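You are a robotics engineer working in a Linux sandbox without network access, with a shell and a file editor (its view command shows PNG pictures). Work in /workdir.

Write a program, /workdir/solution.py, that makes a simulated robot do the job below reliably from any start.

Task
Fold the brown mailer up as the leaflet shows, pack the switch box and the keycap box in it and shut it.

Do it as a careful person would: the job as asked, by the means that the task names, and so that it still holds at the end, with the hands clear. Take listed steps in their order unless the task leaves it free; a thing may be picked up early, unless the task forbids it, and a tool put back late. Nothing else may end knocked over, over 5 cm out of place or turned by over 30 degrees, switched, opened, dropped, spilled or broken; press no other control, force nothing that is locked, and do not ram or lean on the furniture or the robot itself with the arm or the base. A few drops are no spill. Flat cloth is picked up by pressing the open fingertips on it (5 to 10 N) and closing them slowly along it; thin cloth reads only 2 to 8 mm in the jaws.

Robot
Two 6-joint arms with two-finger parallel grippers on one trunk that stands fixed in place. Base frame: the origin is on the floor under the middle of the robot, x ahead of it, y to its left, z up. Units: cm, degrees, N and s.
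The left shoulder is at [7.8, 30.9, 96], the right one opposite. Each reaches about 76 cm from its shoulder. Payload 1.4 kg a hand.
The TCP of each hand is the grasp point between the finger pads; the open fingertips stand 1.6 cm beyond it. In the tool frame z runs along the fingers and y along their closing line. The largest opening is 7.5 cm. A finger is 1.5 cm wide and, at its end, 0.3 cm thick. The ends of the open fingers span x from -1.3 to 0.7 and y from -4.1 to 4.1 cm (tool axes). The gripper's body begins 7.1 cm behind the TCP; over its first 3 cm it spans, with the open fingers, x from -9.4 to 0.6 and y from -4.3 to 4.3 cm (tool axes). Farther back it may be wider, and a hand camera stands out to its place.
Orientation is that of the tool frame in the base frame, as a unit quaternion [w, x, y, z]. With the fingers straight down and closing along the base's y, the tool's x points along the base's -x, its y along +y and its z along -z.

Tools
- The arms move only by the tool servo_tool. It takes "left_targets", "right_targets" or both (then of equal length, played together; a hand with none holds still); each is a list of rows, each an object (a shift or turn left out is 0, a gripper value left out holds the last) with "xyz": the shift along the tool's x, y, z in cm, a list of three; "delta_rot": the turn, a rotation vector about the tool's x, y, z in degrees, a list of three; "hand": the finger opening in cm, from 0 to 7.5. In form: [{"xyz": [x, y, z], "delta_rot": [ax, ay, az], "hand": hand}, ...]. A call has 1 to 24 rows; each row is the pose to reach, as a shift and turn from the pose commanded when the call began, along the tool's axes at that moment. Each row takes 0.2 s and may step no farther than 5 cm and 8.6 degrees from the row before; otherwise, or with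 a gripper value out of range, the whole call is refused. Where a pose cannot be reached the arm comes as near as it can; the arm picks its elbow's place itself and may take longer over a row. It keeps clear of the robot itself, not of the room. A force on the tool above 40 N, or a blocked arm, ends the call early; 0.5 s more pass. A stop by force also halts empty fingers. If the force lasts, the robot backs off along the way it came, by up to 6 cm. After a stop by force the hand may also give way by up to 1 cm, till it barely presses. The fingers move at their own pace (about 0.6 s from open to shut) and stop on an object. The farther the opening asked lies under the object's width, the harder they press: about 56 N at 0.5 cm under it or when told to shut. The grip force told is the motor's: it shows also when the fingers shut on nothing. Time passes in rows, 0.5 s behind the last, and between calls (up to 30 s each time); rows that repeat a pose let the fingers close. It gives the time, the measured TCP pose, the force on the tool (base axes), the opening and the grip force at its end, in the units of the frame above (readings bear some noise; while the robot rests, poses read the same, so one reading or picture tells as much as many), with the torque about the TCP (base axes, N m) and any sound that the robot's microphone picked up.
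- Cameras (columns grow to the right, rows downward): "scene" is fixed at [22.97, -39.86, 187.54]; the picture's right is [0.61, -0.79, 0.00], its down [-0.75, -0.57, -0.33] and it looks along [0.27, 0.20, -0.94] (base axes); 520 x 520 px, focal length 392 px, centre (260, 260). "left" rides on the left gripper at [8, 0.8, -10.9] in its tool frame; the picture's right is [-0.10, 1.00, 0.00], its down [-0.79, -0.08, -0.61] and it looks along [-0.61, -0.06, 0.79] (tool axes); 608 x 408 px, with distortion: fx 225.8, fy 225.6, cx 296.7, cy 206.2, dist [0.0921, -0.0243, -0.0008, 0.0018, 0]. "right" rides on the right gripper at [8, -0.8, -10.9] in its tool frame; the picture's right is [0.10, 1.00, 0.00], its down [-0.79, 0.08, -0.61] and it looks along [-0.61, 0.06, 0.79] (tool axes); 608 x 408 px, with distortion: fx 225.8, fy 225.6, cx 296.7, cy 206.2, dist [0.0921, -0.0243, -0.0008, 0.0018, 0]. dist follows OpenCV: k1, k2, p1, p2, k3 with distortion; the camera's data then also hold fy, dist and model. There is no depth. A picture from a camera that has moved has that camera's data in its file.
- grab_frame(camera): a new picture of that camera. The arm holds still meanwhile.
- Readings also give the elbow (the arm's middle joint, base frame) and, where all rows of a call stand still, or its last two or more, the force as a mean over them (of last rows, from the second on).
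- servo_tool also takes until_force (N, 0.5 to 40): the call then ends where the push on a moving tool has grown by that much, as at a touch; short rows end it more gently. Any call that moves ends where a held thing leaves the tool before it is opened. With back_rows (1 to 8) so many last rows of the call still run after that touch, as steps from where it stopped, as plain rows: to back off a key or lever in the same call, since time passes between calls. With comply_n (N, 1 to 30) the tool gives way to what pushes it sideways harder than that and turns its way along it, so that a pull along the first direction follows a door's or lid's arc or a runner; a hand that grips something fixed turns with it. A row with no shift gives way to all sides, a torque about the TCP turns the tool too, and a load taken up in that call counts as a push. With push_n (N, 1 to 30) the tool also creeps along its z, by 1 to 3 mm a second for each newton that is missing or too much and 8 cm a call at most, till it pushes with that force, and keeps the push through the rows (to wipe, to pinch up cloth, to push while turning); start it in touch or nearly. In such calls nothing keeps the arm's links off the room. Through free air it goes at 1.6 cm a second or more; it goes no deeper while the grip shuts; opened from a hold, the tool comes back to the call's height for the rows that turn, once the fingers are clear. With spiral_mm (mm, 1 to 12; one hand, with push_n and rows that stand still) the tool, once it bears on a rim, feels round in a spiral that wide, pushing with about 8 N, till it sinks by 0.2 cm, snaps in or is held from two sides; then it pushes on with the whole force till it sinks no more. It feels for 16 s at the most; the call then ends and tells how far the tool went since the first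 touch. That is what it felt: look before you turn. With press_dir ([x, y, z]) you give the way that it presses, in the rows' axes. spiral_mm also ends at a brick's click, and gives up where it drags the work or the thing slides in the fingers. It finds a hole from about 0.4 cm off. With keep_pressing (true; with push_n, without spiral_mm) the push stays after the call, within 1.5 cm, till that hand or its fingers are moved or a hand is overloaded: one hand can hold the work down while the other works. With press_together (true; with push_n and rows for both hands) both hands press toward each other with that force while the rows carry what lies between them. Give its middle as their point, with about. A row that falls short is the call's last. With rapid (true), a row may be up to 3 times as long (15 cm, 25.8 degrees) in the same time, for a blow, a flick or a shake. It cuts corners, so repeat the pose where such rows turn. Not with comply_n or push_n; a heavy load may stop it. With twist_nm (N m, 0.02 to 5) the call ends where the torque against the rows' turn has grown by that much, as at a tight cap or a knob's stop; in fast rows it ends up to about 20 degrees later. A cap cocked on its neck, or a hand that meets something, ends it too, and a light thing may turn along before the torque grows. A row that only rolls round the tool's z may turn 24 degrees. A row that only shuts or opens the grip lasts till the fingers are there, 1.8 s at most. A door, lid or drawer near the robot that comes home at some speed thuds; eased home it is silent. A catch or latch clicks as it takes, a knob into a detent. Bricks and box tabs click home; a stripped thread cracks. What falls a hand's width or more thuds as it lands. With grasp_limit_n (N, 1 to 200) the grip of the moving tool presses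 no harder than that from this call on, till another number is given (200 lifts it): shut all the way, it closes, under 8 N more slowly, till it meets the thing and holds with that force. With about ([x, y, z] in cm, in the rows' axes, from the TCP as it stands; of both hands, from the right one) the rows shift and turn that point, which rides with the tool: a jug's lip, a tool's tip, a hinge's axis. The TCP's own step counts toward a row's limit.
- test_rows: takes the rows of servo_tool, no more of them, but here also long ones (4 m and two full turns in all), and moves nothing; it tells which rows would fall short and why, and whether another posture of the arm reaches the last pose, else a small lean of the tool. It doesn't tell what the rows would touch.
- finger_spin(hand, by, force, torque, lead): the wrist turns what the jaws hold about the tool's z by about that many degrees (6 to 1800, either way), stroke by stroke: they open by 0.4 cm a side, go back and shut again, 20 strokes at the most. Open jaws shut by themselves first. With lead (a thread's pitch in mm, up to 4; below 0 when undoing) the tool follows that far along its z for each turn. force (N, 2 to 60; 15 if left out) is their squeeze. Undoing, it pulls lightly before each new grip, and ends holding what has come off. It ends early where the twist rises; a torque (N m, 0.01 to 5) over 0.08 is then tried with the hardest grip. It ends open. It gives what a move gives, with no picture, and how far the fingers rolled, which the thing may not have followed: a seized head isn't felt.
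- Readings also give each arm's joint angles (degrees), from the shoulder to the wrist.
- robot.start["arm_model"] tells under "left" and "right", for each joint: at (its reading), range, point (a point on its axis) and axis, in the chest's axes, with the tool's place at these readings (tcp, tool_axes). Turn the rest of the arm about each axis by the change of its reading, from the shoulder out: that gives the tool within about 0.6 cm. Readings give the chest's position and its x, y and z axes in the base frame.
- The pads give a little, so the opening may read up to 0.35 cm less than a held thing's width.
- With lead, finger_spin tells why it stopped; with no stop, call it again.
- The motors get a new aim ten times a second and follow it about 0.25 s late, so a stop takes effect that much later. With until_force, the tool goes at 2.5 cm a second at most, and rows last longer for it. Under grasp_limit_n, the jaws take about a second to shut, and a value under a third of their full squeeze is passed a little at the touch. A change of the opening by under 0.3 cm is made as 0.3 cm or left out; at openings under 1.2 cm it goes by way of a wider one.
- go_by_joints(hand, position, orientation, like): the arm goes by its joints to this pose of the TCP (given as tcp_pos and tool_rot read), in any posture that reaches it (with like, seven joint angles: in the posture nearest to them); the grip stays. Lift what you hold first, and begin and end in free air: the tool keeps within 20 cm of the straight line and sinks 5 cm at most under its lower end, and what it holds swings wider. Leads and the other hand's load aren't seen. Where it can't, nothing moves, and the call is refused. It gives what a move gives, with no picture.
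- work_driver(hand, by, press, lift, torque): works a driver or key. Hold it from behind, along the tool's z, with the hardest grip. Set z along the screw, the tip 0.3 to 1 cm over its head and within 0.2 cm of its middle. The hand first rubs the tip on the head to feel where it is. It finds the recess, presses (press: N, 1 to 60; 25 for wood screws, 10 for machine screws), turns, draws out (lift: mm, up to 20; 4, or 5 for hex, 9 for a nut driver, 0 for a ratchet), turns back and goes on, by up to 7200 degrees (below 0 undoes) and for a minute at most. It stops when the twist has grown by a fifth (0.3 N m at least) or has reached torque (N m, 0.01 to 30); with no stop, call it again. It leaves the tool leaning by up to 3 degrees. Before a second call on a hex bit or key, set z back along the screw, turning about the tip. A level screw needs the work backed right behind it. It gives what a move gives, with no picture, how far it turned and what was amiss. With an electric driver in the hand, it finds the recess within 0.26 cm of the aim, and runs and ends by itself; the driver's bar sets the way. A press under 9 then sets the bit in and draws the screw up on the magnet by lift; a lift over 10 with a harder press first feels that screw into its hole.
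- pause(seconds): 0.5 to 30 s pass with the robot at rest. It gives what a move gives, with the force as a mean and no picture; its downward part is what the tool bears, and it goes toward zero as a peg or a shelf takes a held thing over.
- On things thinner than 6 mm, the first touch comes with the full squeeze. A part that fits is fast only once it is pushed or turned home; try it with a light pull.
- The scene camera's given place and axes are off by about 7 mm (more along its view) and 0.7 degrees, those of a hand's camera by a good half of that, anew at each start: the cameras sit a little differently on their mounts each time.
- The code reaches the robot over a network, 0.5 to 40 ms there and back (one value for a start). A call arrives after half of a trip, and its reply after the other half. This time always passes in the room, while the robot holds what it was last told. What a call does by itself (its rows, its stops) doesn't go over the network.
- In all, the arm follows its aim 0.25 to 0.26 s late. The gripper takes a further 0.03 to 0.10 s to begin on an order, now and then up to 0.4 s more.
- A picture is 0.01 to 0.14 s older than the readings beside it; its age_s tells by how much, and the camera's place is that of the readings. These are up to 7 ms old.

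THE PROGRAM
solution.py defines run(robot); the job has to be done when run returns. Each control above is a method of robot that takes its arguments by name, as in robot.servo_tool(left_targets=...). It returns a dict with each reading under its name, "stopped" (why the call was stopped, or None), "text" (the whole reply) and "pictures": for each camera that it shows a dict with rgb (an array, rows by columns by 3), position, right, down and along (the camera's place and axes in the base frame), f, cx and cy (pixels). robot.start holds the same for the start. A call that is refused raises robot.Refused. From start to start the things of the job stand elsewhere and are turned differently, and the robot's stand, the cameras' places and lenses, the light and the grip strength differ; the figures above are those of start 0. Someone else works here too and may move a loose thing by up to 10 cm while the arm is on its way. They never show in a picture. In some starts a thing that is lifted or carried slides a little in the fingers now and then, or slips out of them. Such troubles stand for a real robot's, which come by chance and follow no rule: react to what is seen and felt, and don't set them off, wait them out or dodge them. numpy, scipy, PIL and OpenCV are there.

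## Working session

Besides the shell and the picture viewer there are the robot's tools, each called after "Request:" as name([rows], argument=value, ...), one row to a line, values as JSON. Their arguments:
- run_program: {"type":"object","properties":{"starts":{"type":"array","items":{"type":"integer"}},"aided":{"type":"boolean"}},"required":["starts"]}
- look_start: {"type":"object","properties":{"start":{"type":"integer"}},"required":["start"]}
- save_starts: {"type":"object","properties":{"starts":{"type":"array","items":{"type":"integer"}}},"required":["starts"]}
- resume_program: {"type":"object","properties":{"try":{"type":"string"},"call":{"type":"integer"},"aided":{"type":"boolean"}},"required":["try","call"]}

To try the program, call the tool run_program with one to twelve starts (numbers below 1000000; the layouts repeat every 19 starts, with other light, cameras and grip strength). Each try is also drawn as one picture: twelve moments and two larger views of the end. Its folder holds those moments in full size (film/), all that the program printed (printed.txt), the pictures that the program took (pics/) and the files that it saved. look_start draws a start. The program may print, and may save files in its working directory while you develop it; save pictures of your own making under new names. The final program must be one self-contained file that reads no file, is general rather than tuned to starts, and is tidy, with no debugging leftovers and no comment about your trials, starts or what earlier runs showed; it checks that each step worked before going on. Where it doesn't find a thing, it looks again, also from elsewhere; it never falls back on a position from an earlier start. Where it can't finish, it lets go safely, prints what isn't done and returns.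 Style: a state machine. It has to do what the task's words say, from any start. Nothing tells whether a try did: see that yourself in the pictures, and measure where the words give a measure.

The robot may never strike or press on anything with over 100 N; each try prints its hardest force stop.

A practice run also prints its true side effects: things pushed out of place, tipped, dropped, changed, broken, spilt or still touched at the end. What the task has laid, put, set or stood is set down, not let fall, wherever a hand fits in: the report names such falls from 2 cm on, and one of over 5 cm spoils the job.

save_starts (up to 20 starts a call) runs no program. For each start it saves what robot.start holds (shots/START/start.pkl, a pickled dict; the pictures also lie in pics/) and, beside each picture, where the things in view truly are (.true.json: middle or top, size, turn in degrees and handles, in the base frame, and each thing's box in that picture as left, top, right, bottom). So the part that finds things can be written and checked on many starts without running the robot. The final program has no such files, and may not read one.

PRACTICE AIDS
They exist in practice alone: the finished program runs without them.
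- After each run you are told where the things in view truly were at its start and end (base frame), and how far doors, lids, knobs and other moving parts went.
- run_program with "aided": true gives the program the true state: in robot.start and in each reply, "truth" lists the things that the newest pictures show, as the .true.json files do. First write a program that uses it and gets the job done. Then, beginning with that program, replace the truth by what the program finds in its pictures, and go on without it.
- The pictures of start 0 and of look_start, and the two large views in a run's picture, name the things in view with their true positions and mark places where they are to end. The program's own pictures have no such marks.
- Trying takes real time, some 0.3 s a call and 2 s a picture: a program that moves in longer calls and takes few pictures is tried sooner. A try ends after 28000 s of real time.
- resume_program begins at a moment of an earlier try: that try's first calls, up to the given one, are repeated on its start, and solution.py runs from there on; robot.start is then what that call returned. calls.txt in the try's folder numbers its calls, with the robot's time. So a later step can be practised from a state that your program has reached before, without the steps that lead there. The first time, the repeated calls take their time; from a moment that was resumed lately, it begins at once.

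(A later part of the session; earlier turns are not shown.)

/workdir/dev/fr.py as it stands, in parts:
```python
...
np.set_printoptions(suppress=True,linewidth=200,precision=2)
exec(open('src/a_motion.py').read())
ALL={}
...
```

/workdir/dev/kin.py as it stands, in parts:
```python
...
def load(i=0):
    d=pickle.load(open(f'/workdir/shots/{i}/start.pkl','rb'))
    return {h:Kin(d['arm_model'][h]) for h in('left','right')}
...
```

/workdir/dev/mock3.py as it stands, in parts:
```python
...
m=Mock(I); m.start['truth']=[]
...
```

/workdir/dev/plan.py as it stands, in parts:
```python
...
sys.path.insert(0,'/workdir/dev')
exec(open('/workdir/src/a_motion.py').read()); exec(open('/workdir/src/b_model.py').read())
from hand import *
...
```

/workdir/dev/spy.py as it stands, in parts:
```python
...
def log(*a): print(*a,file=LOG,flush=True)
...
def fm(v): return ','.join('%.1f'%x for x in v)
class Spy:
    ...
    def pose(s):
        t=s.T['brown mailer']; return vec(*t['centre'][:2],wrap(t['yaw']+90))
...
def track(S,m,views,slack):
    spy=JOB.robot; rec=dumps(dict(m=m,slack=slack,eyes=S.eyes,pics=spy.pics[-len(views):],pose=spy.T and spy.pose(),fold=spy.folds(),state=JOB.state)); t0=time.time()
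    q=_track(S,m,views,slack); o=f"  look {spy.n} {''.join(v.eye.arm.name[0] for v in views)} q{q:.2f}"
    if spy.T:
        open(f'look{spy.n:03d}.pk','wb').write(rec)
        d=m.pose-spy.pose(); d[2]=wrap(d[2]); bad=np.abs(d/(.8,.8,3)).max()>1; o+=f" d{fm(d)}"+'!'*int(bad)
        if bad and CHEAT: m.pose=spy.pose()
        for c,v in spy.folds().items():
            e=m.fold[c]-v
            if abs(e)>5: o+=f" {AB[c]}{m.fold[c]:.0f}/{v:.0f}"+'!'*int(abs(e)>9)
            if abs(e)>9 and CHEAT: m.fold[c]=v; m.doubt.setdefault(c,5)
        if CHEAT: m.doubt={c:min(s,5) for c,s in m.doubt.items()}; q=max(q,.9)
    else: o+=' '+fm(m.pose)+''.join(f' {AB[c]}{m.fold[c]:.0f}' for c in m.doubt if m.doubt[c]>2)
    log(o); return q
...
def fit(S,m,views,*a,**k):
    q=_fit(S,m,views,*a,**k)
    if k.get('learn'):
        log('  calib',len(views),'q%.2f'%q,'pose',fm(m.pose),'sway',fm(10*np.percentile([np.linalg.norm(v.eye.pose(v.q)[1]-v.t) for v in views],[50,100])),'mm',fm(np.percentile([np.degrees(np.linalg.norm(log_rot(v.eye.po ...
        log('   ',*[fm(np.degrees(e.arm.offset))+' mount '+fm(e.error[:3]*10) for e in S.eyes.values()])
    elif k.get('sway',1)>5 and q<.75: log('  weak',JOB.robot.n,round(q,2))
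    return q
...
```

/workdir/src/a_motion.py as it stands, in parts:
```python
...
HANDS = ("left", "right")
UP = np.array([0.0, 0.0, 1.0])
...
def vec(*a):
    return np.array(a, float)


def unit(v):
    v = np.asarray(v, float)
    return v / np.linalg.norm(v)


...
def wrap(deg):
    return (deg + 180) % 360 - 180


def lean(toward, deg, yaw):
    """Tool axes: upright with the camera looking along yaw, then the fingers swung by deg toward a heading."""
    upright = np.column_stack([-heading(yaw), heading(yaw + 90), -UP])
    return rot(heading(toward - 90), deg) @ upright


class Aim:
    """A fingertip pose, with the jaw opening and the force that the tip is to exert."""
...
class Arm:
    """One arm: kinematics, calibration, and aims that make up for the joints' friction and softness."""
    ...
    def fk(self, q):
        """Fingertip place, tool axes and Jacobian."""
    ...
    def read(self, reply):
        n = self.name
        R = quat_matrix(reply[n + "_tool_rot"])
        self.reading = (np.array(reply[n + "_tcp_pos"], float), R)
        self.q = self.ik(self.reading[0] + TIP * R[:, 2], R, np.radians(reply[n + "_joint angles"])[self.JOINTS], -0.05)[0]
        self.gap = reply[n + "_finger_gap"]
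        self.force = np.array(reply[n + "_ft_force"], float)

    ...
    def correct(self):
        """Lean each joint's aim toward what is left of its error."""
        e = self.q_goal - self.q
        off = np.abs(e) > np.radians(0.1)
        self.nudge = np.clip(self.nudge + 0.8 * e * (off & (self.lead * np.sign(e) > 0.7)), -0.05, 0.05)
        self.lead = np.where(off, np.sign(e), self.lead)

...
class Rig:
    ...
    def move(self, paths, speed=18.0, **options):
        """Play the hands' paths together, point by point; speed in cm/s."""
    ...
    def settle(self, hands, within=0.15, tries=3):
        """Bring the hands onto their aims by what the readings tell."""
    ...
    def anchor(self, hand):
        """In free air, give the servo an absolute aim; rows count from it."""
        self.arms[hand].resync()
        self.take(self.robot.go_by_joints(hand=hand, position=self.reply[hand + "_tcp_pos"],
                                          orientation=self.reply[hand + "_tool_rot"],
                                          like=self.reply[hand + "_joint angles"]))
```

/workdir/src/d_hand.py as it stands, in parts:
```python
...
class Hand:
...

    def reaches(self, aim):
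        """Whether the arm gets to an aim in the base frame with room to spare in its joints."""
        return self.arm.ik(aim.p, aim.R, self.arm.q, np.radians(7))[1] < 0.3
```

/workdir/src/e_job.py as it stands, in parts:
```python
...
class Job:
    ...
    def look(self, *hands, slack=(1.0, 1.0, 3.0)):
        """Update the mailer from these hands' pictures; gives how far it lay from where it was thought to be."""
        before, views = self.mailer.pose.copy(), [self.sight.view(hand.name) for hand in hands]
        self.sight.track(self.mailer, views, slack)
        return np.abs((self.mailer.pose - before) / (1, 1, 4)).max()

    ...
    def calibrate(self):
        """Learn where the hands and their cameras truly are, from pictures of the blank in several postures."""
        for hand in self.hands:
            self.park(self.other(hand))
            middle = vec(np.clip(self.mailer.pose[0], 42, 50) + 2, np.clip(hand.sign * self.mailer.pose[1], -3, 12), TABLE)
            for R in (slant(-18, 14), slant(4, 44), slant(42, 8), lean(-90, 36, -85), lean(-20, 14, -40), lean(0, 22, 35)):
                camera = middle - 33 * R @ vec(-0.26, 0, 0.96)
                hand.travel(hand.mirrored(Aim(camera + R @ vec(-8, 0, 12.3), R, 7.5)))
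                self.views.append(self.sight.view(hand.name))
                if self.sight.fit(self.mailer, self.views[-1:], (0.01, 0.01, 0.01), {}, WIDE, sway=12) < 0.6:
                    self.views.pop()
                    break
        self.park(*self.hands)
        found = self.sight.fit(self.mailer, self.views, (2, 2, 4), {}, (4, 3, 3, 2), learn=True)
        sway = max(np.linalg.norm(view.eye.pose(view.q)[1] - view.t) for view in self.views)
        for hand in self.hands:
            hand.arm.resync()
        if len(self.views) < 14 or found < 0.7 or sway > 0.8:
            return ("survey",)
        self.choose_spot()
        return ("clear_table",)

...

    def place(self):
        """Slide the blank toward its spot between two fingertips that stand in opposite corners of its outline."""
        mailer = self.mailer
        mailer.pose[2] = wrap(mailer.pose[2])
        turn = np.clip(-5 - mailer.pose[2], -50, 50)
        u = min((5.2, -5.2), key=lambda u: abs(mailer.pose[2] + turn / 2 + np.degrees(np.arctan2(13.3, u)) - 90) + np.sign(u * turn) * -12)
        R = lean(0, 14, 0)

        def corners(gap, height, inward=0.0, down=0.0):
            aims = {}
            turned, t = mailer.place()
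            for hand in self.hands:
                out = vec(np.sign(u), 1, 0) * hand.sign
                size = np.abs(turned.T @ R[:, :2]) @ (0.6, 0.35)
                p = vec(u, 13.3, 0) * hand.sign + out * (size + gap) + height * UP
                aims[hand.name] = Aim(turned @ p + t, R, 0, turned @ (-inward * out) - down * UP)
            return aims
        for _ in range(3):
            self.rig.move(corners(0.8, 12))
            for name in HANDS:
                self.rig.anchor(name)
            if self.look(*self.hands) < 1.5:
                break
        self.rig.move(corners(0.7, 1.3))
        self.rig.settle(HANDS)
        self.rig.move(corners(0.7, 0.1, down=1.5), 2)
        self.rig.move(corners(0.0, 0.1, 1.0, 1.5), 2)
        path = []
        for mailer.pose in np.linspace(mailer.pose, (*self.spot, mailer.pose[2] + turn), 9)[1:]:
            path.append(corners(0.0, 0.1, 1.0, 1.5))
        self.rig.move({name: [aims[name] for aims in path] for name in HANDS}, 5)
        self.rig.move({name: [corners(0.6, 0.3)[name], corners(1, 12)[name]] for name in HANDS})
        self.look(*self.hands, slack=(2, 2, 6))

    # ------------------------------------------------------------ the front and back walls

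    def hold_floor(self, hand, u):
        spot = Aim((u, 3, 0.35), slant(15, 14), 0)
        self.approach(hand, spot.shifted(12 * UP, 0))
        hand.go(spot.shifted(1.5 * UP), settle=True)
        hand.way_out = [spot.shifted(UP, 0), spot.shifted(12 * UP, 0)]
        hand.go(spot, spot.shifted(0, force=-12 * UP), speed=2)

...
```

View /workdir/tmp/a.png

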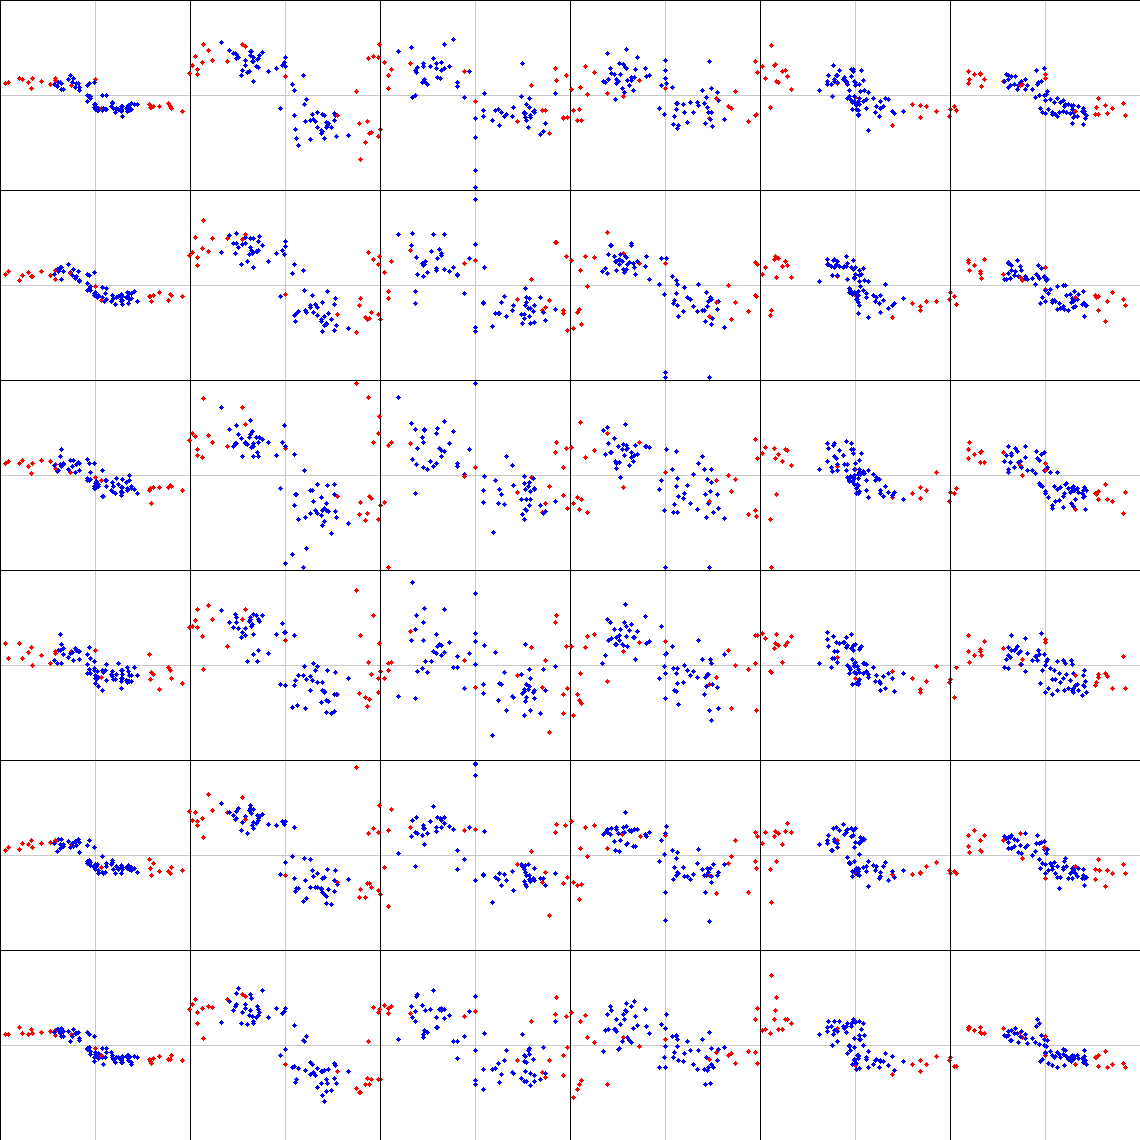

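```bash
cd /workdir && cat > dev/fr2.py <<'E'
__name__='x'; exec(open('dev/fr.py').read())
W=570;Hh=190
im=np.full((Hh*6,W*2,3),255,np.uint8)
for r,(k,(E,S,Q,B,P,L)) in enumerate(ALL.items()):
    A=Arm(k[1],pickle.load(open(f'shots/{k[0]%19}/start.pkl','rb')))
    lag=np.array([.28,.8,.6,.45,.4,.38]); st=np.zeros(6); res=[];cart=[]
    for e,s,q in zip(E,S,Q):
        st=np.clip(st-s,-lag,lag); res.append(e-st); cart.append(A.fk(np.radians(q))[2][:3]@np.radians(e-st))
    res=np.array(res);cart=np.array(cart)
    for c,(X,sc) in enumerate(((res[:,1:4],50),(cart,80))):
        cv2.line(im,(c*W,r*Hh+95),(c*W+W,r*Hh+95),(180,180,180)); cv2.rectangle(im,(c*W,r*Hh),(c*W+W,r*Hh+Hh),(0,0,0))
        for j,col in enumerate(((0,0,255),(0,160,0),(255,0,0))):
            cv2.polylines(im,[np.int32(np.c_[c*W+10+np.arange(len(X))*6.2,r*Hh+95-np.clip(X[:,j]*sc,-94,94)])],False,col,1,cv2.LINE_AA)
    print(k,'cart rms',cart.std(0),'mean',cart.mean(0),'mad',np.median(np.abs(cart-np.median(cart,0)),0)*1.48)
cv2.imwrite('tmp/a.png',im)
E
python3 dev/fr2.py; cat runs/059_start3/printed.txt | head
```

```text
(15, 'left') cart rms [0.13 0.09 0.19] mean [-0.06  0.04 -0.11] mad [0.08 0.08 0.14]
(15, 'right') cart rms [0.27 0.08 0.25] mean [ 0.02 -0.02 -0.12] mad [0.1  0.07 0.15]
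(3, 'left') cart rms [0.53 0.13 0.22] mean [ 0.05  0.03 -0.11] mad [0.11 0.1  0.19]
(3, 'right') cart rms [0.18 0.13 0.25] mean [-0.04 -0.01 -0.11] mad [0.16 0.11 0.17]
(28, 'left') cart rms [0.11 0.07 0.22] mean [-0.05  0.05 -0.12] mad [0.08 0.07 0.15]
(28, 'right') cart rms [0.17 0.07 0.23] mean [-0.07 -0.04 -0.12] mad [0.13 0.06 0.2 ]
```

View /workdir/tmp/a.png

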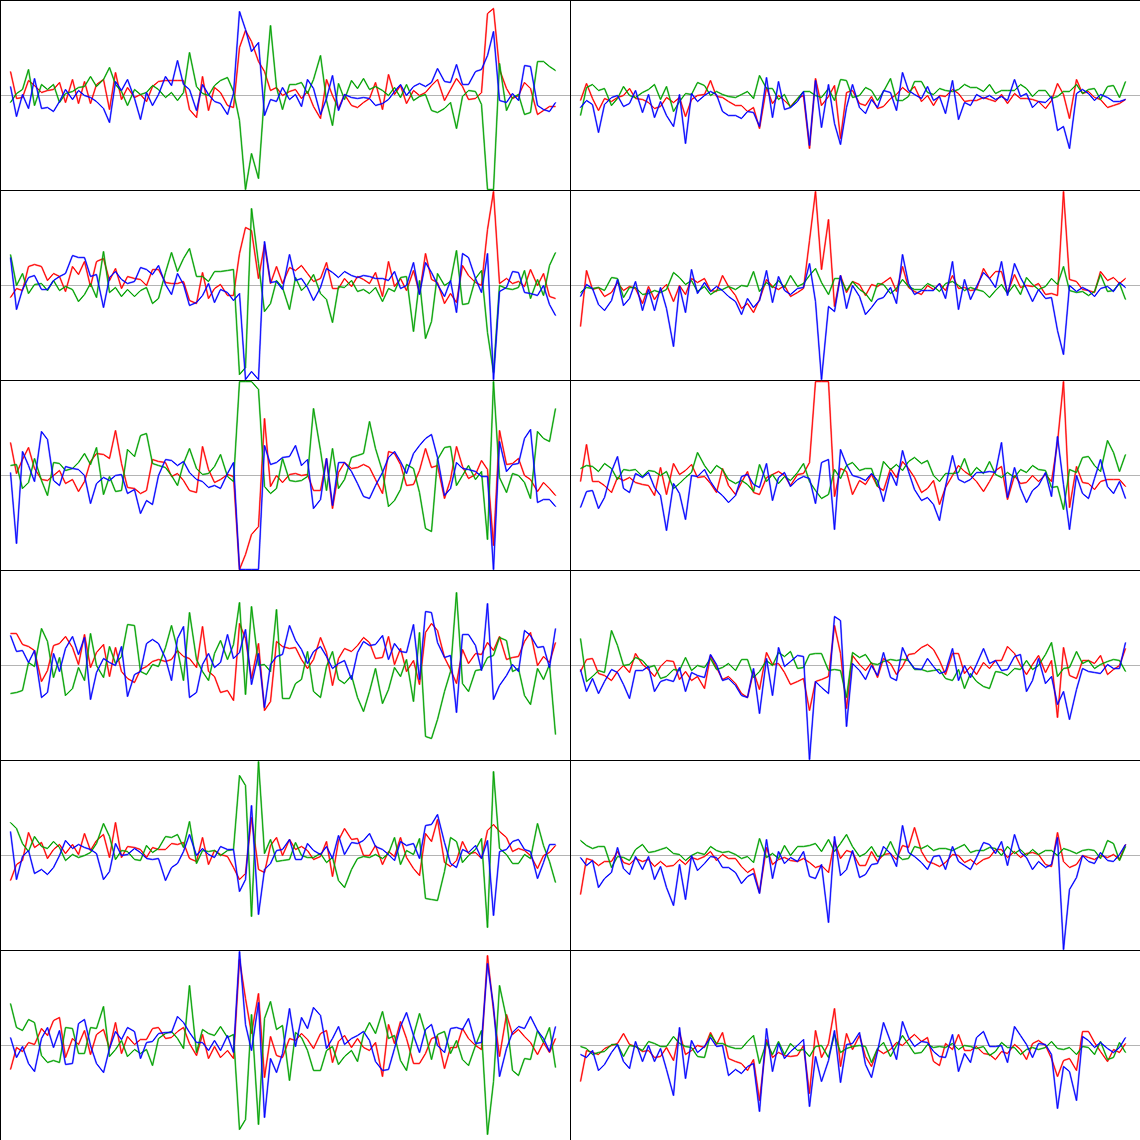

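```bash
cd /workdir && cat > dev/fr3.py <<'E'
__name__='x'; exec(open('dev/fr.py').read())
E,S,Q,B,P,L=ALL[3,'left']
for i in (36,37,38,39,40,41,77,78,79): print(i,Q[i],E[i],P[i])
# robust fits
def feats(k):
    E,S,Q,B,P,L=ALL[k]; A=Arm(k[1],pickle.load(open(f'shots/{k[0]%19}/start.pkl','rb')))
    D=pickle.load(open(f'runs/059_start{k[0]}/fr.pk','rb')); out=[]; prev=None; lead=np.zeros(6)
    for d,e,q in zip(D,E,Q):
        for x in d[k[1]][0]:
            if prev is not None: lead=np.clip(lead+(x-prev)/np.radians([.28,.8,.6,.45,.4,.38]),-1,1)
            prev=x
        _,R,J=A.fk(np.radians(q)); tq=J[2]-np.cross(J[3:].T,13*R[:,2])[:,2]
        out.append((lead.copy(),tq,J[:3],e,q[2]>35))
    return [np.array(x) for x in zip(*out)]
F={k:feats(k) for k in ALL}
def fit(keys):
    Ld,T,J,E,ok=[np.concatenate([F[k][i] for k in keys]) for i in range(5)]; C=[]
    for j in range(6):
        X=np.c_[np.ones(len(E)),T[:,j],Ld[:,j],Ld[:,j]*np.abs(T[:,j])][ok]; y=E[ok,j]; w=np.ones(len(y))
        for _ in range(8):
            c=np.linalg.solve(X.T@(X*w[:,None])+np.diag([1e-3,50,1e-3,50]),X.T@(w*y)); w=1/(1+((y-X@c)/.3)**2)
        C.append(c)
    return np.array(C)
def ev(k,C):
    Ld,T,J,E,ok=F[k]; r=E-(C[:,0]+C[:,1]*T+Ld*(C[:,2]+C[:,3]*np.abs(T)))
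    c=np.einsum('nij,nj->ni',J,np.radians(r))[ok]; return np.sqrt((c**2).mean(0)),r[ok].std(0)
np.set_printoptions(precision=3)
G=fit(list(F)); print(G)
for k in F: print(k,F[k][4].sum(),*ev(k,G),ev(k,fit([k]))[0])
E
python3 dev/fr3.py
```

```text
36 [ -8.44   6.39 130.58  20.19  55.2    5.39] [-0.33  0.77 -0.74  0.69  0.01 -0.56] [ 0.1   0.23 -0.14]
37 [ 7.29 61.82 22.   83.   94.13  5.4 ] [-0.26 -3.21  5.51 -3.64 -0.43  0.11] [0.2  0.06 0.36]
38 [ 7.81 62.74 22.   83.   94.31  6.34] [-0.15 -2.39  4.76 -5.95 -0.09 -0.53] [ 1.4  -0.04  0.09]
39 [ 7.79 63.1  22.   83.   93.96  6.37] [-0.28 -1.98  2.79 -6.88 -0.06 -0.41] [ 2.42 -0.05  0.72]
40 [ 7.45 64.26 22.   83.   93.94  6.13] [-0.08 -1.83  2.31 -8.18 -0.01 -0.21] [ 3.12 -0.32  0.84]
41 [16.94 44.22 56.03 76.3  93.05 16.78] [-0.32  1.92 -0.83  1.04  0.21 -0.66] [-0.2   0.43 -0.99]
77 [ 8.67 65.92 22.   79.31 94.79  7.79] [-0.28 -0.69 -0.68 -0.48 -0.65  0.42] [ 0.53 -0.06  0.92]
78 [ 8.71 65.93 22.   83.   94.57  7.51] [-0.21 -2.2   3.61 -8.3  -0.04  0.35] [ 2.82 -0.27  0.47]
79 [ 7.79 57.02 41.54 74.69 95.13  5.69] [ 0.25  1.69 -0.66  1.12 -0.38  0.67] [-0.55 -0.31 -1.06]
[[-0.021  0.    -0.296  0.   ]
 [-0.005 -0.003 -0.004 -0.023]
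 [ 0.265  0.009 -0.335 -0.012]
 [ 0.072 -0.005 -0.427 -0.019]
 [-0.047 -0.048 -0.313 -0.051]
 [-0.045 -0.004 -0.351 -0.01 ]]
(15, 'left') 83 [0.099 0.076 0.136] [0.087 0.171 0.304 0.272 0.178 0.143] [0.103 0.073 0.14 ]
(15, 'right') 83 [0.107 0.076 0.152] [0.095 0.2   0.312 0.256 0.155 0.16 ] [0.1   0.076 0.157]
(3, 'left') 83 [0.124 0.113 0.207] [0.134 0.283 0.442 0.406 0.175 0.212] [0.143 0.113 0.216]
(3, 'right') 83 [0.154 0.126 0.187] [0.173 0.347 0.53  0.403 0.201 0.234] [0.17  0.126 0.203]
(28, 'left') 83 [0.081 0.068 0.131] [0.09  0.19  0.282 0.239 0.16  0.159] [0.08  0.067 0.133]
(28, 'right') 83 [0.135 0.073 0.159] [0.086 0.226 0.348 0.361 0.167 0.13 ] [0.127 0.073 0.159]
```

```bash
cd /workdir && python3 - <<'E'
import re
def sub(f,a,b):
    s=open(f).read(); assert s.count(a)==1,(f,a,s.count(a)); open(f,'w').write(s.replace(a,b))
sub('src/a_motion.py','''        e = self.q_goal - self.q
        off =''','''        J = self.fk(self.q_goal)[2] * vec(1, 1, 1, 12, 12, 12)[:, None]
        e = np.linalg.solve(J.T @ J + 60 * np.eye(6), J.T @ J @ (self.q_goal - self.q))
        off =''')
sub('src/e_job.py','vec(-0.26, 0, 0.96)','vec(-0.34, 0, 0.94)')
s=open('src/e_job.py').read()
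a=s.index('    def place(self):'); b=s.index('    # ------------------------------------------------------------ the front and back walls')
s=s[:a]+'''    def place(self):
        """Slide the blank toward its spot between two fingertips that stand in opposite corners of its outline."""
        mailer = self.mailer
        mailer.pose[2] = wrap(mailer.pose[2])
        turn = np.clip(-5 - mailer.pose[2], -50, 50)
        u = 5.2 * np.sign(turn + 1e-6) * (1 if abs(mailer.pose[2]) < 44 else -1)

        def corners(gap, height, down=0.0):
            aims = {}
            turned, t = mailer.place()
            for hand in self.hands:
                corner = turned @ vec(u, 13.3, 0) * hand.sign + t
                R = hand.natural(corner)
                size = np.abs(turned.T @ R[:, :2]) @ (0.6, 0.35)
                out = turned @ (vec(np.sign(u), 1, 0) * (size + gap)) * hand.sign
                aims[hand.name] = Aim(corner + out + height * UP, R, 0, -down * UP)
            return aims
        for _ in range(3):
            self.rig.move(corners(0.8, 12))
            for name in HANDS:
                self.rig.anchor(name)
            if self.look(*self.hands) < 1.5:
                break
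        self.rig.move(corners(0.7, 1.3))
        self.rig.settle(HANDS)
        self.rig.move(corners(0.7, 0.2, 4), 2)
        path = [corners(0.7, 0.2, 4)]
        for mailer.pose in np.linspace(mailer.pose, (*self.spot, mailer.pose[2] + turn), 9):
            path.append(corners(0.05, 0.2, 4))
            for name, aim in path[-1].items():
                aim.force += 1.5 * unit(aim.p - path[-2][name].p + 1e-6 * UP)
        self.rig.move({name: [aims[name] for aims in path[1:]] for name in HANDS}, 5)
        self.rig.move({name: [corners(0.6, 0.3)[name], corners(1, 12)[name]] for name in HANDS})
        self.look(*self.hands, slack=(2, 2, 6))

'''+s[b:]
open('src/e_job.py','w').write(s)
sub('src/d_hand.py','''    def reaches(self, aim):''','''    def natural(self, p):
        """The tool axes that come easiest to the arm at a point on the table."""
        x, y = p[0] - 8, p[1] - 31 * self.sign
        toward = np.degrees(np.arctan2(y, x))
        return lean(toward, np.interp(np.hypot(x, y), [30, 45, 62], [5, 12, 32]), toward)

    def reaches(self, aim):''')
sub('dev/spy.py','''        d=m.pose-spy.pose(); d[2]''','''        d=m.pose-spy.pose()-getattr(S,'OFF',0); d[2]''')
sub('dev/spy.py','''m.pose=spy.pose()
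''','''m.pose=spy.pose()+getattr(S,'OFF',0)
''')
sub('dev/spy.py','''    if k.get('learn'):
''','''    if k.get('learn'):
        if JOB.robot.T: S.OFF=m.pose-JOB.robot.pose(); S.OFF[2]=wrap(S.OFF[2]); log('  off',fm(S.OFF))
''')
sub('dev/spy.py','pose=spy.T and spy.pose(),','pose=spy.T and spy.pose()+getattr(S,"OFF",0),')
E
dev/mk 1 lift_front; cat dev/mock3.py | head -60; for s in 15 9 14; do python3 dev/mock3.py $s 2>&1 | head -20; done
```

```text
import sys,pickle,os,json,numpy as np
sys.path.insert(0,'/workdir/dev')
src=open('/workdir/dev/mock.py').read().split("os.makedirs")[0]; exec(src)
os.makedirs('/workdir/tmp/mock',exist_ok=True); os.chdir('/workdir/tmp/mock')
G={'__name__':'sol'}; exec(compile(open('/workdir/solution.py').read(),'solution.py','exec'),G)
from hand import *
import cv2
I=int(sys.argv[1]); TR={}
for c in('scene','left','right'): TR.update({t['name']:t for t in json.load(open(f'/workdir/shots/{I}/pics/000_{c}.true.json'))['things']})
PT={}
for n,(_,_,_,o) in G['PANELS'].items():
    o=np.array(o,'f4'); g=np.stack(np.meshgrid(*[np.linspace(a,b,int((b-a)/.5)+2) for a,b in zip(o.min(0),o.max(0))]),-1).reshape(-1,2)
    g=g[[cv2.pointPolygonTest(o,(float(a),float(b)),True)>-.05 for a,b in g]]; PT[n]=np.c_[g,np.full(len(g),.15)]
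now={}; worst={}; cmd=G['Arm'].command; send=G['Rig'].send; grip={}
NF=2*len(FING); H=-np.r_[FING[:,2],FING[:,2]]
def wrist(a,p,R):
    J=a.fk(a.q_goal+a.offset)[2]; ax=J[3:,4]; W=p+R@np.array([-4.4,0,-18.03])
    if ax[:2]@(W[:2]-a.points[0][:2])+30*ax[2]<0: ax=-ax
    return cyl(W+3*ax,W+8.8*ax,3)
prev={}
def low(k,v): worst[k]=min(worst.get(k,99),v)
SH=max([t['centre'][1]+t['size'][0]/2 for n,t in TR.items() if 't-shirt' in n] or [-40])
def command(a,aim):
    r=cmd(a,aim)
    if aim.grip is not None: grip[a.name]=aim.grip
    p,R,_=a.fk(a.q_goal+a.offset); now[a.name]=P=np.vstack([handpts(a.name,p,R,grip.get(a.name,a.gap)),wrist(a,p,R)])
    if len(now)==2: low('hands',gap(now['left'][::2],now['right'][::2])-2)
    low(a.name[0]+':table',P[NF:,2].min()-74.7)
    low(a.name[0]+':trunk',np.hypot(np.maximum(P[:,0]-15,0),np.maximum(np.abs(P[:,2]-88)-1,0)).min()-3)
    low(a.name[0]+':shirt',np.hypot(np.maximum(P[:,1]-SH,0),np.maximum(P[:,2]-78,0)).min())
    e=np.degrees(np.linalg.norm(G['log_rot'](R.T@aim.R))); d=np.linalg.norm(p-aim.p)
    if e>4: low(a.name[0]+':ik',-e)
    if d>.2: low(a.name[0]+':ikp',-d)
    J=G['JOB']; Rb,tb=J.mailer.place()
    if J.state and J.state[0]!='place': check(a.name,(P-tb)@Rb,J)
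    return r
def check(nm,Q,J):
    tf=cKDTree(Q[:NF][H>3.1]); tbody=cKDTree(Q[NF:])
    for n,(r_,t_) in J.mailer.frames().items():
        X=PT[n]@r_.T+t_
        low(nm[0]+'B:'+G['AB'].get(n,n),tbody.query(X,distance_upper_bound=3)[0].min())
        if len(sys.argv)>2: low(nm[0]+'f:'+G['AB'].get(n,n),tf.query(X,distance_upper_bound=3)[0].min()+.3)
def send2(g,rows,o):
    send(g,rows,o)
    w={k:round(float(v),1) for k,v in worst.items() if v<.9}; old=dict(prev); prev.clear(); prev.update(w); w={k:v for k,v in w.items() if v<old.get(k,9)-.25}
    fr=sys._getframe(1)
    while not(isinstance(fr.f_locals.get('self'),G['Job'])): fr=fr.f_back
    if w: G['log'](f' {fr.f_code.co_name}:{fr.f_lineno}',*[f'{k}={v}' for k,v in w.items()])
    worst.clear()
G['Arm'].command=command; G['Rig'].send=send2
Job,Sight=G['Job'],G['Sight']; vec=G['vec']
def survey(J):
    t=TR['brown mailer']; J.mailer.pose=vec(*t['centre'][:2],G['wrap'](t['yaw']+90)); return ('calibrate',)
def spot(J):
    for b in J.boxes: b.pose=vec(*TR[b.name]['centre'][:2],TR[b.name]['yaw'])
    C=G['CELLS']; J.free=np.uint8((C[...,0]>32)&(C[...,0]<74)&(C[...,1]>SH)&(C[...,1]<SH+80)); J.spot=vec(46,max(0,SH+29)); J.views=[]
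Job.survey=survey; Job.choose_spot=spot; Job.look=lambda *a,**k:0; Job.check_pinch=Job.check_box=lambda *a:None
Sight.fit=lambda *a,**k:1; Sight.find_box=lambda S,b,v:b.pose
class FV:
    def __init__(s,e): s.eye=e; s.q=e.arm.q; s.t=e.pose(s.q)[1]
== survey call 0 t0 
== calibrate call 0 t0  |calibrate:890 l:ik=-5.2 |calibrate:890 l:trunk=-2.3 |calibrate:890 r:ik=-14.6 r:ikp=-0.3 |calibrate:890 r:trunk=-2.3
== clear_table call 15 t0 
== place call 40 t0 
== place call 50 t0 
== lift_front call 60 t0 
END 61 

== survey call 0 t0 
== calibrate call 0 t0  |calibrate:890 l:trunk=-1.2 |calibrate:890 r:ik=-15.6 r:ikp=-0.3 |calibrate:890 r:trunk=-1.2
== clear_table call 15 t0 
== place call 40 t0 
== place call 51 t0 
== lift_front call 61 t0 
END 62 

== survey call 0 t0 
== calibrate call 0 t0  |calibrate:890 l:ik=-7.6 |calibrate:890 l:trunk=-3.0 |calibrate:890 r:ik=-8.6 |calibrate:890 r:trunk=-3.0
== clear_table call 15 t0 
== place call 40 t0  |place:1042 l:trunk=0.4
== lift_front call 50 t0 
END 51 
```

```bash
cd /workdir && python3 - <<'E'
def sub(f,a,b):
    s=open(f).read(); assert s.count(a)==1,(f,a,s.count(a)); open(f,'w').write(s.replace(a,b))
sub('src/e_job.py','''0.94)
''','''0.94)
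                camera[0] = max(camera[0], 23)
''')
sub('src/e_job.py','lean(0, 22, 35))','lean(0, 20, 28))')
E
cat > dev/sub.py <<'E'
def sub(f,a,b):
    f={'a':'src/a_motion.py','b':'src/b_model.py','c':'src/c_vision.py','d':'src/d_hand.py','e':'src/e_job.py','spy':'dev/spy.py'}.get(f,f)
    s=open(f).read(); assert s.count(a)==1,(f,a,s.count(a)); open(f,'w').write(s.replace(a,b))
def redef(f,name,new):
    """replace method `name` (4-space indent) by new text"""
    import re
    f={'a':'src/a_motion.py','b':'src/b_model.py','c':'src/c_vision.py','d':'src/d_hand.py','e':'src/e_job.py'}.get(f,f)
    s=open(f).read(); m=list(re.finditer(r'(    @staticmethod\n)?    def '+name+r'\(.*?\n(?=\n?(    def |    @|    # --|\n\S|\n\n|\Z))',s,re.S)); assert len(m)==1,(name,len(m))
    m=m[0]; open(f,'w').write(s[:m.start()]+new.strip('\n')+'\n'+s[m.end():])
E
dev/mk 1 fold_back; for s in 15 9 14; do python3 dev/mock3.py $s 2>&1 | head -20; done
```

```text
== survey call 0 t0 
== calibrate call 0 t0  |calibrate:891 l:ik=-5.2 |calibrate:891 r:ik=-14.6 r:ikp=-0.3
== clear_table call 15 t0 
== place call 40 t0 
== place call 50 t0 
== lift_front call 60 t0  |lift_front:1105 l:table=0.8
== fold_front call 89 t0  |fold_front:1140 l:table=0.7
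== fold_back call 107 t0 
END 108 

== survey call 0 t0 
== calibrate call 0 t0  |calibrate:891 r:ik=-15.6 r:ikp=-0.3
== clear_table call 15 t0 
== place call 40 t0 
== place call 51 t0 
== lift_front call 61 t0  |lift_front:1105 l:table=0.8
== fold_front call 90 t0  |fold_front:1140 l:table=0.7
== fold_back call 108 t0 
END 109 

== survey call 0 t0 
== calibrate call 0 t0  |calibrate:891 l:ik=-7.6 |calibrate:891 r:ik=-8.6
== clear_table call 15 t0 
== place call 40 t0  |place:1043 l:trunk=0.4
== lift_front call 50 t0  |lift_front:1105 l:table=0.8
== fold_front call 79 t0  |fold_front:1140 l:table=0.7
== fold_back call 97 t0 
END 98 
```

Request:
run_program(starts=[15,9,14], aided=true)

```text
start 15: the program ran to its end; ended at 88 s after 70 calls; force stops 1, the hardest at 40 N; side effects: none; picture: runs/060_start15/film.png
truly, at the start (base frame, cm): brown mailer middle [45.6, 4.4, 74.1], turned -4.0 degrees; switch box middle [41.8, 37.8, 74.8], turned -115.0 degrees; brown mailer inside top [45.6, 4.8, 74.3], turned -4.0 degrees; keycap box middle [40.2, -19.6, 74.8], turned 4.0 degrees; brown mailer left back ear middle [35.4, 13.0, 74.1], turned to 0.0 degrees (shut 90.0, open 0.0); brown mailer left lid wing middle [36.9, 21.0, 74.1], turned to 0.0 degrees (shut 90.0, open 0.0); brown mailer left inner wall middle [27.5, 5.6, 74.1], turned to -0.0 degrees (shut 90.0, open 0.0); brown mailer left wall top middle [30.6, 5.4, 74.1], turned to -0.0 degrees (shut 90.0, open 0.0); brown mailer left outer wall middle [33.9, 5.2, 74.1], turned to -0.0 degrees (shut 90.0, open 0.0); brown mailer back wall middle [46.1, 12.5, 74.1], turned to -0.0 degrees (shut 90.0, open 0.0); brown mailer lid middle [46.6, 20.4, 74.1], turned to -0.0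 degrees (shut 90.0, open 0.0); brown mailer left front ear middle [34.4, -2.7, 74.1], turned to -0.0 degrees (shut 90.0, open 0.0); brown mailer tuck flap middle [47.1, 27.9, 74.1], turned to -0.0 degrees (shut 90.0, open 0.0); folded teal t-shirt middle [51.4, -42.6, 76.9], turned -89.0 degrees; folded black t-shirt middle [53.1, -42.1, 74.9], turned -91.0 degrees; brown mailer front wall middle [45.1, -3.6, 74.1], turned to 0.0 degrees (shut 90.0, open 0.0)
truly, at the end (base frame, cm): brown mailer middle [51.2, 4.7, 74.2], turned -26.0 degrees; brown mailer inside top [51.4, 5.1, 74.3], turned -26.0 degrees; keycap box middle [34.0, -19.5, 74.8], turned -86.0 degrees; brown mailer right front ear middle [57.4, -7.1, 74.2], turned to 0.3 degrees (shut 90.0, open 0.0); brown mailer left back ear middle [45.1, 16.6, 74.2], turned to 1.2 degrees (shut 90.0, open 0.0); brown mailer left wall top middle [37.8, 11.4, 74.2], turned to 0.1 degrees (shut 90.0, open 0.0); brown mailer right wall top middle [64.7, -1.9, 74.2], turned to 0.1 degrees (shut 90.0, open 0.0); brown mailer left outer wall middle [40.7, 9.9, 74.2], turned to 0.1 degrees (shut 90.0, open 0.0); brown mailer left inner wall middle [35.0, 12.8, 74.2], turned to 0.0 degrees (shut 90.0, open 0.0); brown mailer right outer wall middle [61.8, -0.5, 74.2], turned to 0.7 degrees (shut 90.0, open 0.0); brown mailer right inner wall middle [67.5, -3.3, 74.3], turned to 0.0 degrees (shut 90.0, open 0.0); brown mailer left lid wing middle [49.5, 23.4, 74.2], turned to 0.0 degrees (shut 90.0, open 0.0); brown mailer front wall middle [47.7, -2.5, 74.2], turned to -0.0 degrees (shut 90.0, open 0.0); brown mailer left front ear middle [38.1, 2.4, 74.2], turned to 0.0 degrees (shut 90.0, open 0.0); brown mailer back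 wall middle [54.8, 11.9, 74.2], turned to -0.0 degrees (shut 90.0, open 0.0); brown mailer right back ear middle [64.4, 7.0, 74.2], turned to 0.2 degrees (shut 90.0, open 0.0)
truly, parts that move: brown mailer left back ear turns from 90 (shut) to 0 (open) degrees: 0 at the start, 0 to 1.2 on the way, 1.2 at the end; brown mailer left lid wing turns from 90 (shut) to 0 (open) degrees: 0 at the start, 0 to 0 on the way, 0 at the end; brown mailer left inner wall turns from 90 (shut) to 0 (open) degrees: -0 at the start, -0 to -0 on the way, 0 at the end; brown mailer left wall top turns from 90 (shut) to 0 (open) degrees: -0 at the start, -0 to 0.1 on the way, 0.1 at the end; brown mailer left outer wall turns from 90 (shut) to 0 (open) degrees: -0 at the start, -0.1 to 0.1 on the way, 0.1 at the end; brown mailer back wall turns from 90 (shut) to 0 (open) degrees: -0 at the start, -0 to -0 on the way, -0 at the end; brown mailer lid turns from 90 (shut) to 0 (open) degrees: -0 at the start, -0 to -0 on the way, 0 at the end; brown mailer left front ear turns from 90 (shut) to 0 (open) degrees: -0 at the start, -0 to -0 on the way, 0 at the end

start 9: the program ran to its end; ended at 64 s after 52 calls; force stops 1, the hardest at 40 N; side effects: tee pile is still touched; picture: runs/060_start9/film.png
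truly, at the start (base frame, cm): brown mailer middle [46.7, 17.8, 74.1], turned -165.0 degrees; switch box middle [40.2, 36.6, 74.8], turned -78.0 degrees; brown mailer inside top [46.8, 17.4, 74.3], turned -165.0 degrees; keycap box middle [40.3, -12.5, 74.8], turned -126.0 degrees; brown mailer right front ear middle [34.3, 22.7, 74.1], turned to -0.0 degrees (shut 90.0, open 0.0); brown mailer front wall middle [44.7, 25.6, 74.1], turned to 0.0 degrees (shut 90.0, open 0.0); brown mailer right lid wing middle [41.4, -0.1, 74.1], turned to 0.0 degrees (shut 90.0, open 0.0); brown mailer right back ear middle [38.4, 7.4, 74.1], turned to 0.0 degrees (shut 90.0, open 0.0); brown mailer right inner wall middle [29.2, 13.2, 74.1], turned to -0.0 degrees (shut 90.0, open 0.0); brown mailer right outer wall middle [35.4, 14.8, 74.1], turned to -0.0 degrees (shut 90.0, open 0.0); brown mailer right wall top middle [32.3, 14.0, 74.1], turned to -0.0 degrees (shut 90.0, open 0.0); brown mailer left front ear middle [55.1, 28.2, 74.1], turned to -0.0 degrees (shut 90.0, open 0.0); brown mailer lid middle [50.8, 2.4, 74.1], turned to -0.0 degrees (shut 90.0, open 0.0); brown mailer back wall middle [48.8, 10.0, 74.1], turned to -0.0 degrees (shut 90.0, open 0.0); brown mailer tuck flap middle [52.8, -4.8, 74.1], turned to -0.0 degrees (shut 90.0, open 0.0); brown mailer left outer wall middle [58.1, 20.8, 74.1], turned to -0.0 degrees (shut 90.0, open 0.0)
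truly, at the end (base frame, cm): brown mailer middle [46.7, 17.8, 74.1], turned -165.0 degrees; switch box middle [40.2, 36.6, 74.8], turned -78.0 degrees; brown mailer inside top [46.8, 17.4, 74.3], turned -165.0 degrees; keycap box middle [47.0, -43.1, 78.5], turned -95.0 degrees; folded teal t-shirt middle [51.4, -37.6, 76.8], turned -89.0 degrees; folded black t-shirt middle [53.1, -37.1, 74.9], turned -91.0 degrees; brown mailer right front ear middle [34.3, 22.7, 74.1], turned to -0.0 degrees (shut 90.0, open 0.0); brown mailer front wall middle [44.7, 25.6, 74.1], turned to 0.0 degrees (shut 90.0, open 0.0); brown mailer right outer wall middle [35.4, 14.8, 74.1], turned to -0.0 degrees (shut 90.0, open 0.0); brown mailer right wall top middle [32.3, 14.0, 74.1], turned to -0.0 degrees (shut 90.0, open 0.0); brown mailer right inner wall middle [29.2, 13.2, 74.1], turned to -0.0 degrees (shut 90.0, open 0.0); screen spray middle [39.0, 60.6, 79.5], turned -90.0 degrees; brown mailer left front ear middle [55.1, 28.2, 74.1], turned to -0.0 degrees (shut 90.0, open 0.0); brown mailer right back ear middle [38.4, 7.4, 74.1], turned to 0.0 degrees (shut 90.0, open 0.0); brown mailer left outer wall middle [58.1, 20.8, 74.1], turned to -0.0 degrees (shut 90.0, open 0.0); brown mailer back wall middle [48.8, 10.0, 74.1], turned to -0.0 degrees (shut 90.0, open 0.0)
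truly, parts that move: brown mailer right front ear turns from 90 (shut) to 0 (open) degrees: -0 at the start, -0 to -0 on the way, -0 at the end; brown mailer front wall turns from 90 (shut) to 0 (open) degrees: 0 at the start, 0 to 0 on the way, 0 at the end; brown mailer right lid wing turns from 90 (shut) to 0 (open) degrees: 0 at the start, 0 to 0 on the way, 0 at the end; brown mailer right back ear turns from 90 (shut) to 0 (open) degrees: 0 at the start, 0 to 0 on the way, 0 at the end; brown mailer right inner wall turns from 90 (shut) to 0 (open) degrees: -0 at the start, -0 to -0 on the way, -0 at the end; brown mailer right outer wall turns from 90 (shut) to 0 (open) degrees: -0 at the start, -0 to -0 on the way, -0 at the end; brown mailer right wall top turns from 90 (shut) to 0 (open) degrees: -0 at the start, -0 to -0 on the way, -0 at the end; brown mailer left front ear turns from 90 (shut) to 0 (open) degrees: -0 at the start, -0 to -0 on the way, -0 at the end

start 14: the program ran to its end; ended at 122 s after 94 calls; force stops 0; side effects: none; picture: runs/060_start14/film.png
truly, at the start (base frame, cm): brown mailer middle [36.1, 0.4, 74.1], turned -77.0 degrees; switch box middle [42.2, 24.4, 74.8], turned -14.0 degrees; brown mailer inside top [36.5, 0.5, 74.3], turned -77.0 degrees; keycap box middle [35.9, -25.5, 74.8], turned -23.0 degrees; brown mailer right front ear middle [30.9, -11.9, 74.1], turned to -0.0 degrees (shut 90.0, open 0.0); brown mailer left inner wall middle [31.9, 18.0, 74.1], turned to -0.0 degrees (shut 90.0, open 0.0); brown mailer left wall top middle [32.6, 15.0, 74.1], turned to -0.0 degrees (shut 90.0, open 0.0); brown mailer left outer wall middle [33.4, 11.8, 74.1], turned to -0.0 degrees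 (shut 90.0, open 0.0); brown mailer right outer wall middle [38.8, -11.0, 74.1], turned to -0.0 degrees (shut 90.0, open 0.0); brown mailer left back ear middle [41.3, 12.7, 74.1], turned to 0.0 degrees (shut 90.0, open 0.0); brown mailer right wall top middle [39.6, -14.2, 74.1], turned to -0.0 degrees (shut 90.0, open 0.0); brown mailer right inner wall middle [40.3, -17.2, 74.1], turned to -0.0 degrees (shut 90.0, open 0.0); brown mailer front wall middle [28.3, -1.5, 74.1], turned to 0.0 degrees (shut 90.0, open 0.0); brown mailer left front ear middle [25.9, 9.0, 74.1], turned to -0.0 degrees (shut 90.0, open 0.0); brown mailer left lid wing middle [49.3, 13.7, 74.1], turned to 0.0 degrees (shut 90.0, open 0.0); brown mailer right back ear middle [46.3, -8.2, 74.1], turned to 0.0 degrees (shut 90.0, open 0.0)
truly, at the end (base frame, cm): brown mailer middle [44.9, 0.6, 74.2], turned -100.0 degrees; switch box middle [41.6, 30.4, 74.8], turned 16.0 degrees; brown mailer inside top [45.3, 0.6, 74.3], turned -100.0 degrees; keycap box middle [35.9, -25.5, 74.8], turned -23.0 degrees; brown mailer front wall middle [37.4, 1.9, 75.6], turned to 29.7 degrees (shut 90.0, open 0.0); brown mailer left front ear middle [39.7, 12.3, 76.3], turned to 22.7 degrees (shut 90.0, open 0.0); brown mailer left outer wall middle [46.9, 12.2, 74.2], turned to 0.0 degrees (shut 90.0, open 0.0); brown mailer left wall top middle [47.4, 15.4, 74.2], turned to 0.3 degrees (shut 90.0, open 0.0); brown mailer right front ear middle [35.6, -8.7, 75.5], turned to 0.0 degrees (shut 90.0, open 0.0); brown mailer back wall middle [52.8, -0.7, 74.2], turned to -0.0 degrees (shut 90.0, open 0.0); brown mailer left inner wall middle [48.0, 18.5, 74.2], turned to -0.0 degrees (shut 90.0, open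 0.0); brown mailer right outer wall middle [42.9, -11.0, 74.2], turned to 0.0 degrees (shut 90.0, open 0.0); brown mailer left back ear middle [54.5, 9.9, 74.2], turned to 0.0 degrees (shut 90.0, open 0.0); brown mailer right wall top middle [42.4, -14.1, 74.2], turned to 0.0 degrees (shut 90.0, open 0.0); brown mailer right back ear middle [50.9, -11.3, 74.2], turned to 0.0 degrees (shut 90.0, open 0.0); brown mailer right inner wall middle [41.8, -17.2, 74.2], turned to 0.0 degrees (shut 90.0, open 0.0)
truly, parts that move: brown mailer right front ear turns from 90 (shut) to 0 (open) degrees: -0 at the start, -0 to -0 on the way, 0 at the end; brown mailer left inner wall turns from 90 (shut) to 0 (open) degrees: -0 at the start, -0 to -0 on the way, -0 at the end; brown mailer left wall top turns from 90 (shut) to 0 (open) degrees: -0 at the start, -0 to 0.3 on the way, 0.3 at the end; brown mailer left outer wall turns from 90 (shut) to 0 (open) degrees: -0 at the start, -0 to -0 on the way, 0 at the end; brown mailer right outer wall turns from 90 (shut) to 0 (open) degrees: -0 at the start, -0 to -0 on the way, 0 at the end; brown mailer left back ear turns from 90 (shut) to 0 (open) degrees: 0 at the start, 0 to 0 on the way, 0 at the end; brown mailer right wall top turns from 90 (shut) to 0 (open) degrees: -0 at the start, -0 to -0 on the way, 0 at the end; brown mailer right inner wall turns from 90 (shut) to 0 (open) degrees: -0 at the start, -0 to -0 on the way, 0 at the end
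```

```bash
cd /workdir && dev/lg 3
```

```text
#### runs/060_start14
== survey call 0 t0 M36.1,0.4,13
== calibrate call 3 t1 M36.1,0.4,13| off -1.4,0.1,0.1| calib 14 q1.00 pose 34.7,0.5,13.1 sway 0.3,0.7 mm 0.2,0.3 deg| 0.4,0.1,0.6,2.2,0.4,-2.7 mount -1.2,-1.7,0.6 -0.2,-0.1,0.5,3.6,0.8,0.9 mount 2.3,-0.3,-4.4| box 30 swi d-1.2,0.2,0.2| box 30 key d-1.3,-0.2,0.5
== clear_table call 30 t41 M36.1,0.4,13| box 32 swi d-1.3,0.2,0.2| box 35 swi d-1.3,0.3,0.2
== place call 47 t61 M36.1,0.4,13| look 52 lr q0.95 d-0.1,-0.0,0.0| look 59 lr q0.97 d-0.0,-0.0,-0.0
== lift_front call 59 t74 M44.9,0.6,-10| look 62 r q0.94 d-0.0,0.1,-0.0| look 67 l q0.96 d-0.2,0.0,0.0| look 75 l q1.01 d-0.3,0.1,0.7| look 84 l q0.93 d0.0,0.2,-0.4
== fold_front call 84 t112 M44.9,0.6,-10 F=31 fe+=23| look 87 l q1.04 d0.0,-0.2,0.3
FAIL 91 Setback the jaws read 0.00 cm at the front wall ['fold_front:1137', 'check_pinch:1095'] M44.9,0.6,-10 F=30 fe+=23|
#### runs/060_start15
== survey call 0 t0 M45.6,4.4,86
== calibrate call 3 t2 M45.6,4.4,86| off 0.2,-0.4,-0.3| calib 14 q0.99 pose 45.8,4.0,85.7 sway 0.4,1.3 mm 0.2,0.6 deg| 0.2,-0.0,-0.3,-0.9,-0.2,2.1 mount 0.7,-2.1,1.9 -0.3,0.9,-1.5,2.6,2.7,2.7 mount 1.7,0.3,-0.4| box 30 swi d0.8,0.3,0.0| box 30 key d0.2,-0.5,-0.2
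== clear_table call 30 t41 M45.6,4.4,86| box 32 key d0.2,-0.4,-0.2| box 35 key d0.1,-0.6,-0.2
== place call 48 t68 M45.6,4.4,86| look 53 lr q0.88 d0.0,-0.1,-0.0| look 60 lr q0.14 d-4.4,-1.7,-21.2!
== place call 60 t83 M51.2,4.7,64| look 65 lr q0.98 d0.1,-0.1,-0.5| call 67 ['stopped in row 1 (right hand): the force on the tool passed its limit at 40 N (the readings are from after the stop); the commanded pose is now the me']
FAIL 67 Blocked stopped in row 1 (right hand): the force on the tool passed its limit at 40 N (the readings are from after the stop); the commanded pose is now the me ['place:1044', 'settle:246', 'move:206', 'send:222'] M51.2,4.7,64|
#### runs/060_start9
== survey call 0 t0 M46.7,17.8,-75
== calibrate call 3 t2 M46.7,17.8,-75| off -0.2,0.3,0.7| calib 14 q1.00 pose 46.5,18.1,-74.3 sway 0.3,0.6 mm 0.2,0.4 deg| -0.8,0.0,0.2,0.8,-0.9,-1.6 mount -0.0,-0.7,1.5 1.6,-0.1,0.1,-1.9,1.8,-3.9 mount -1.5,-0.4,0.9| box 30 swi d-0.3,0.5,-0.8| box 30 key d0.4,0.2,1.0
== clear_table call 30 t40 M46.7,17.8,-75| box 32 key d0.3,0.4,1.0| box 35 key d0.2,0.2,1.0| call 49 ['stopped in row 1 (right hand): the force on the tool passed its limit at 40 N (the readings are from after the stop); the commanded pose is now the me']
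FAIL 49 Blocked stopped in row 1 (right hand): the force on the tool passed its limit at 40 N (the readings are from after the stop); the commanded pose is now the me ['clear_table:1014', 'set_down:974', 'move:206', 'send:222'] M46.7,17.8,-75|
```

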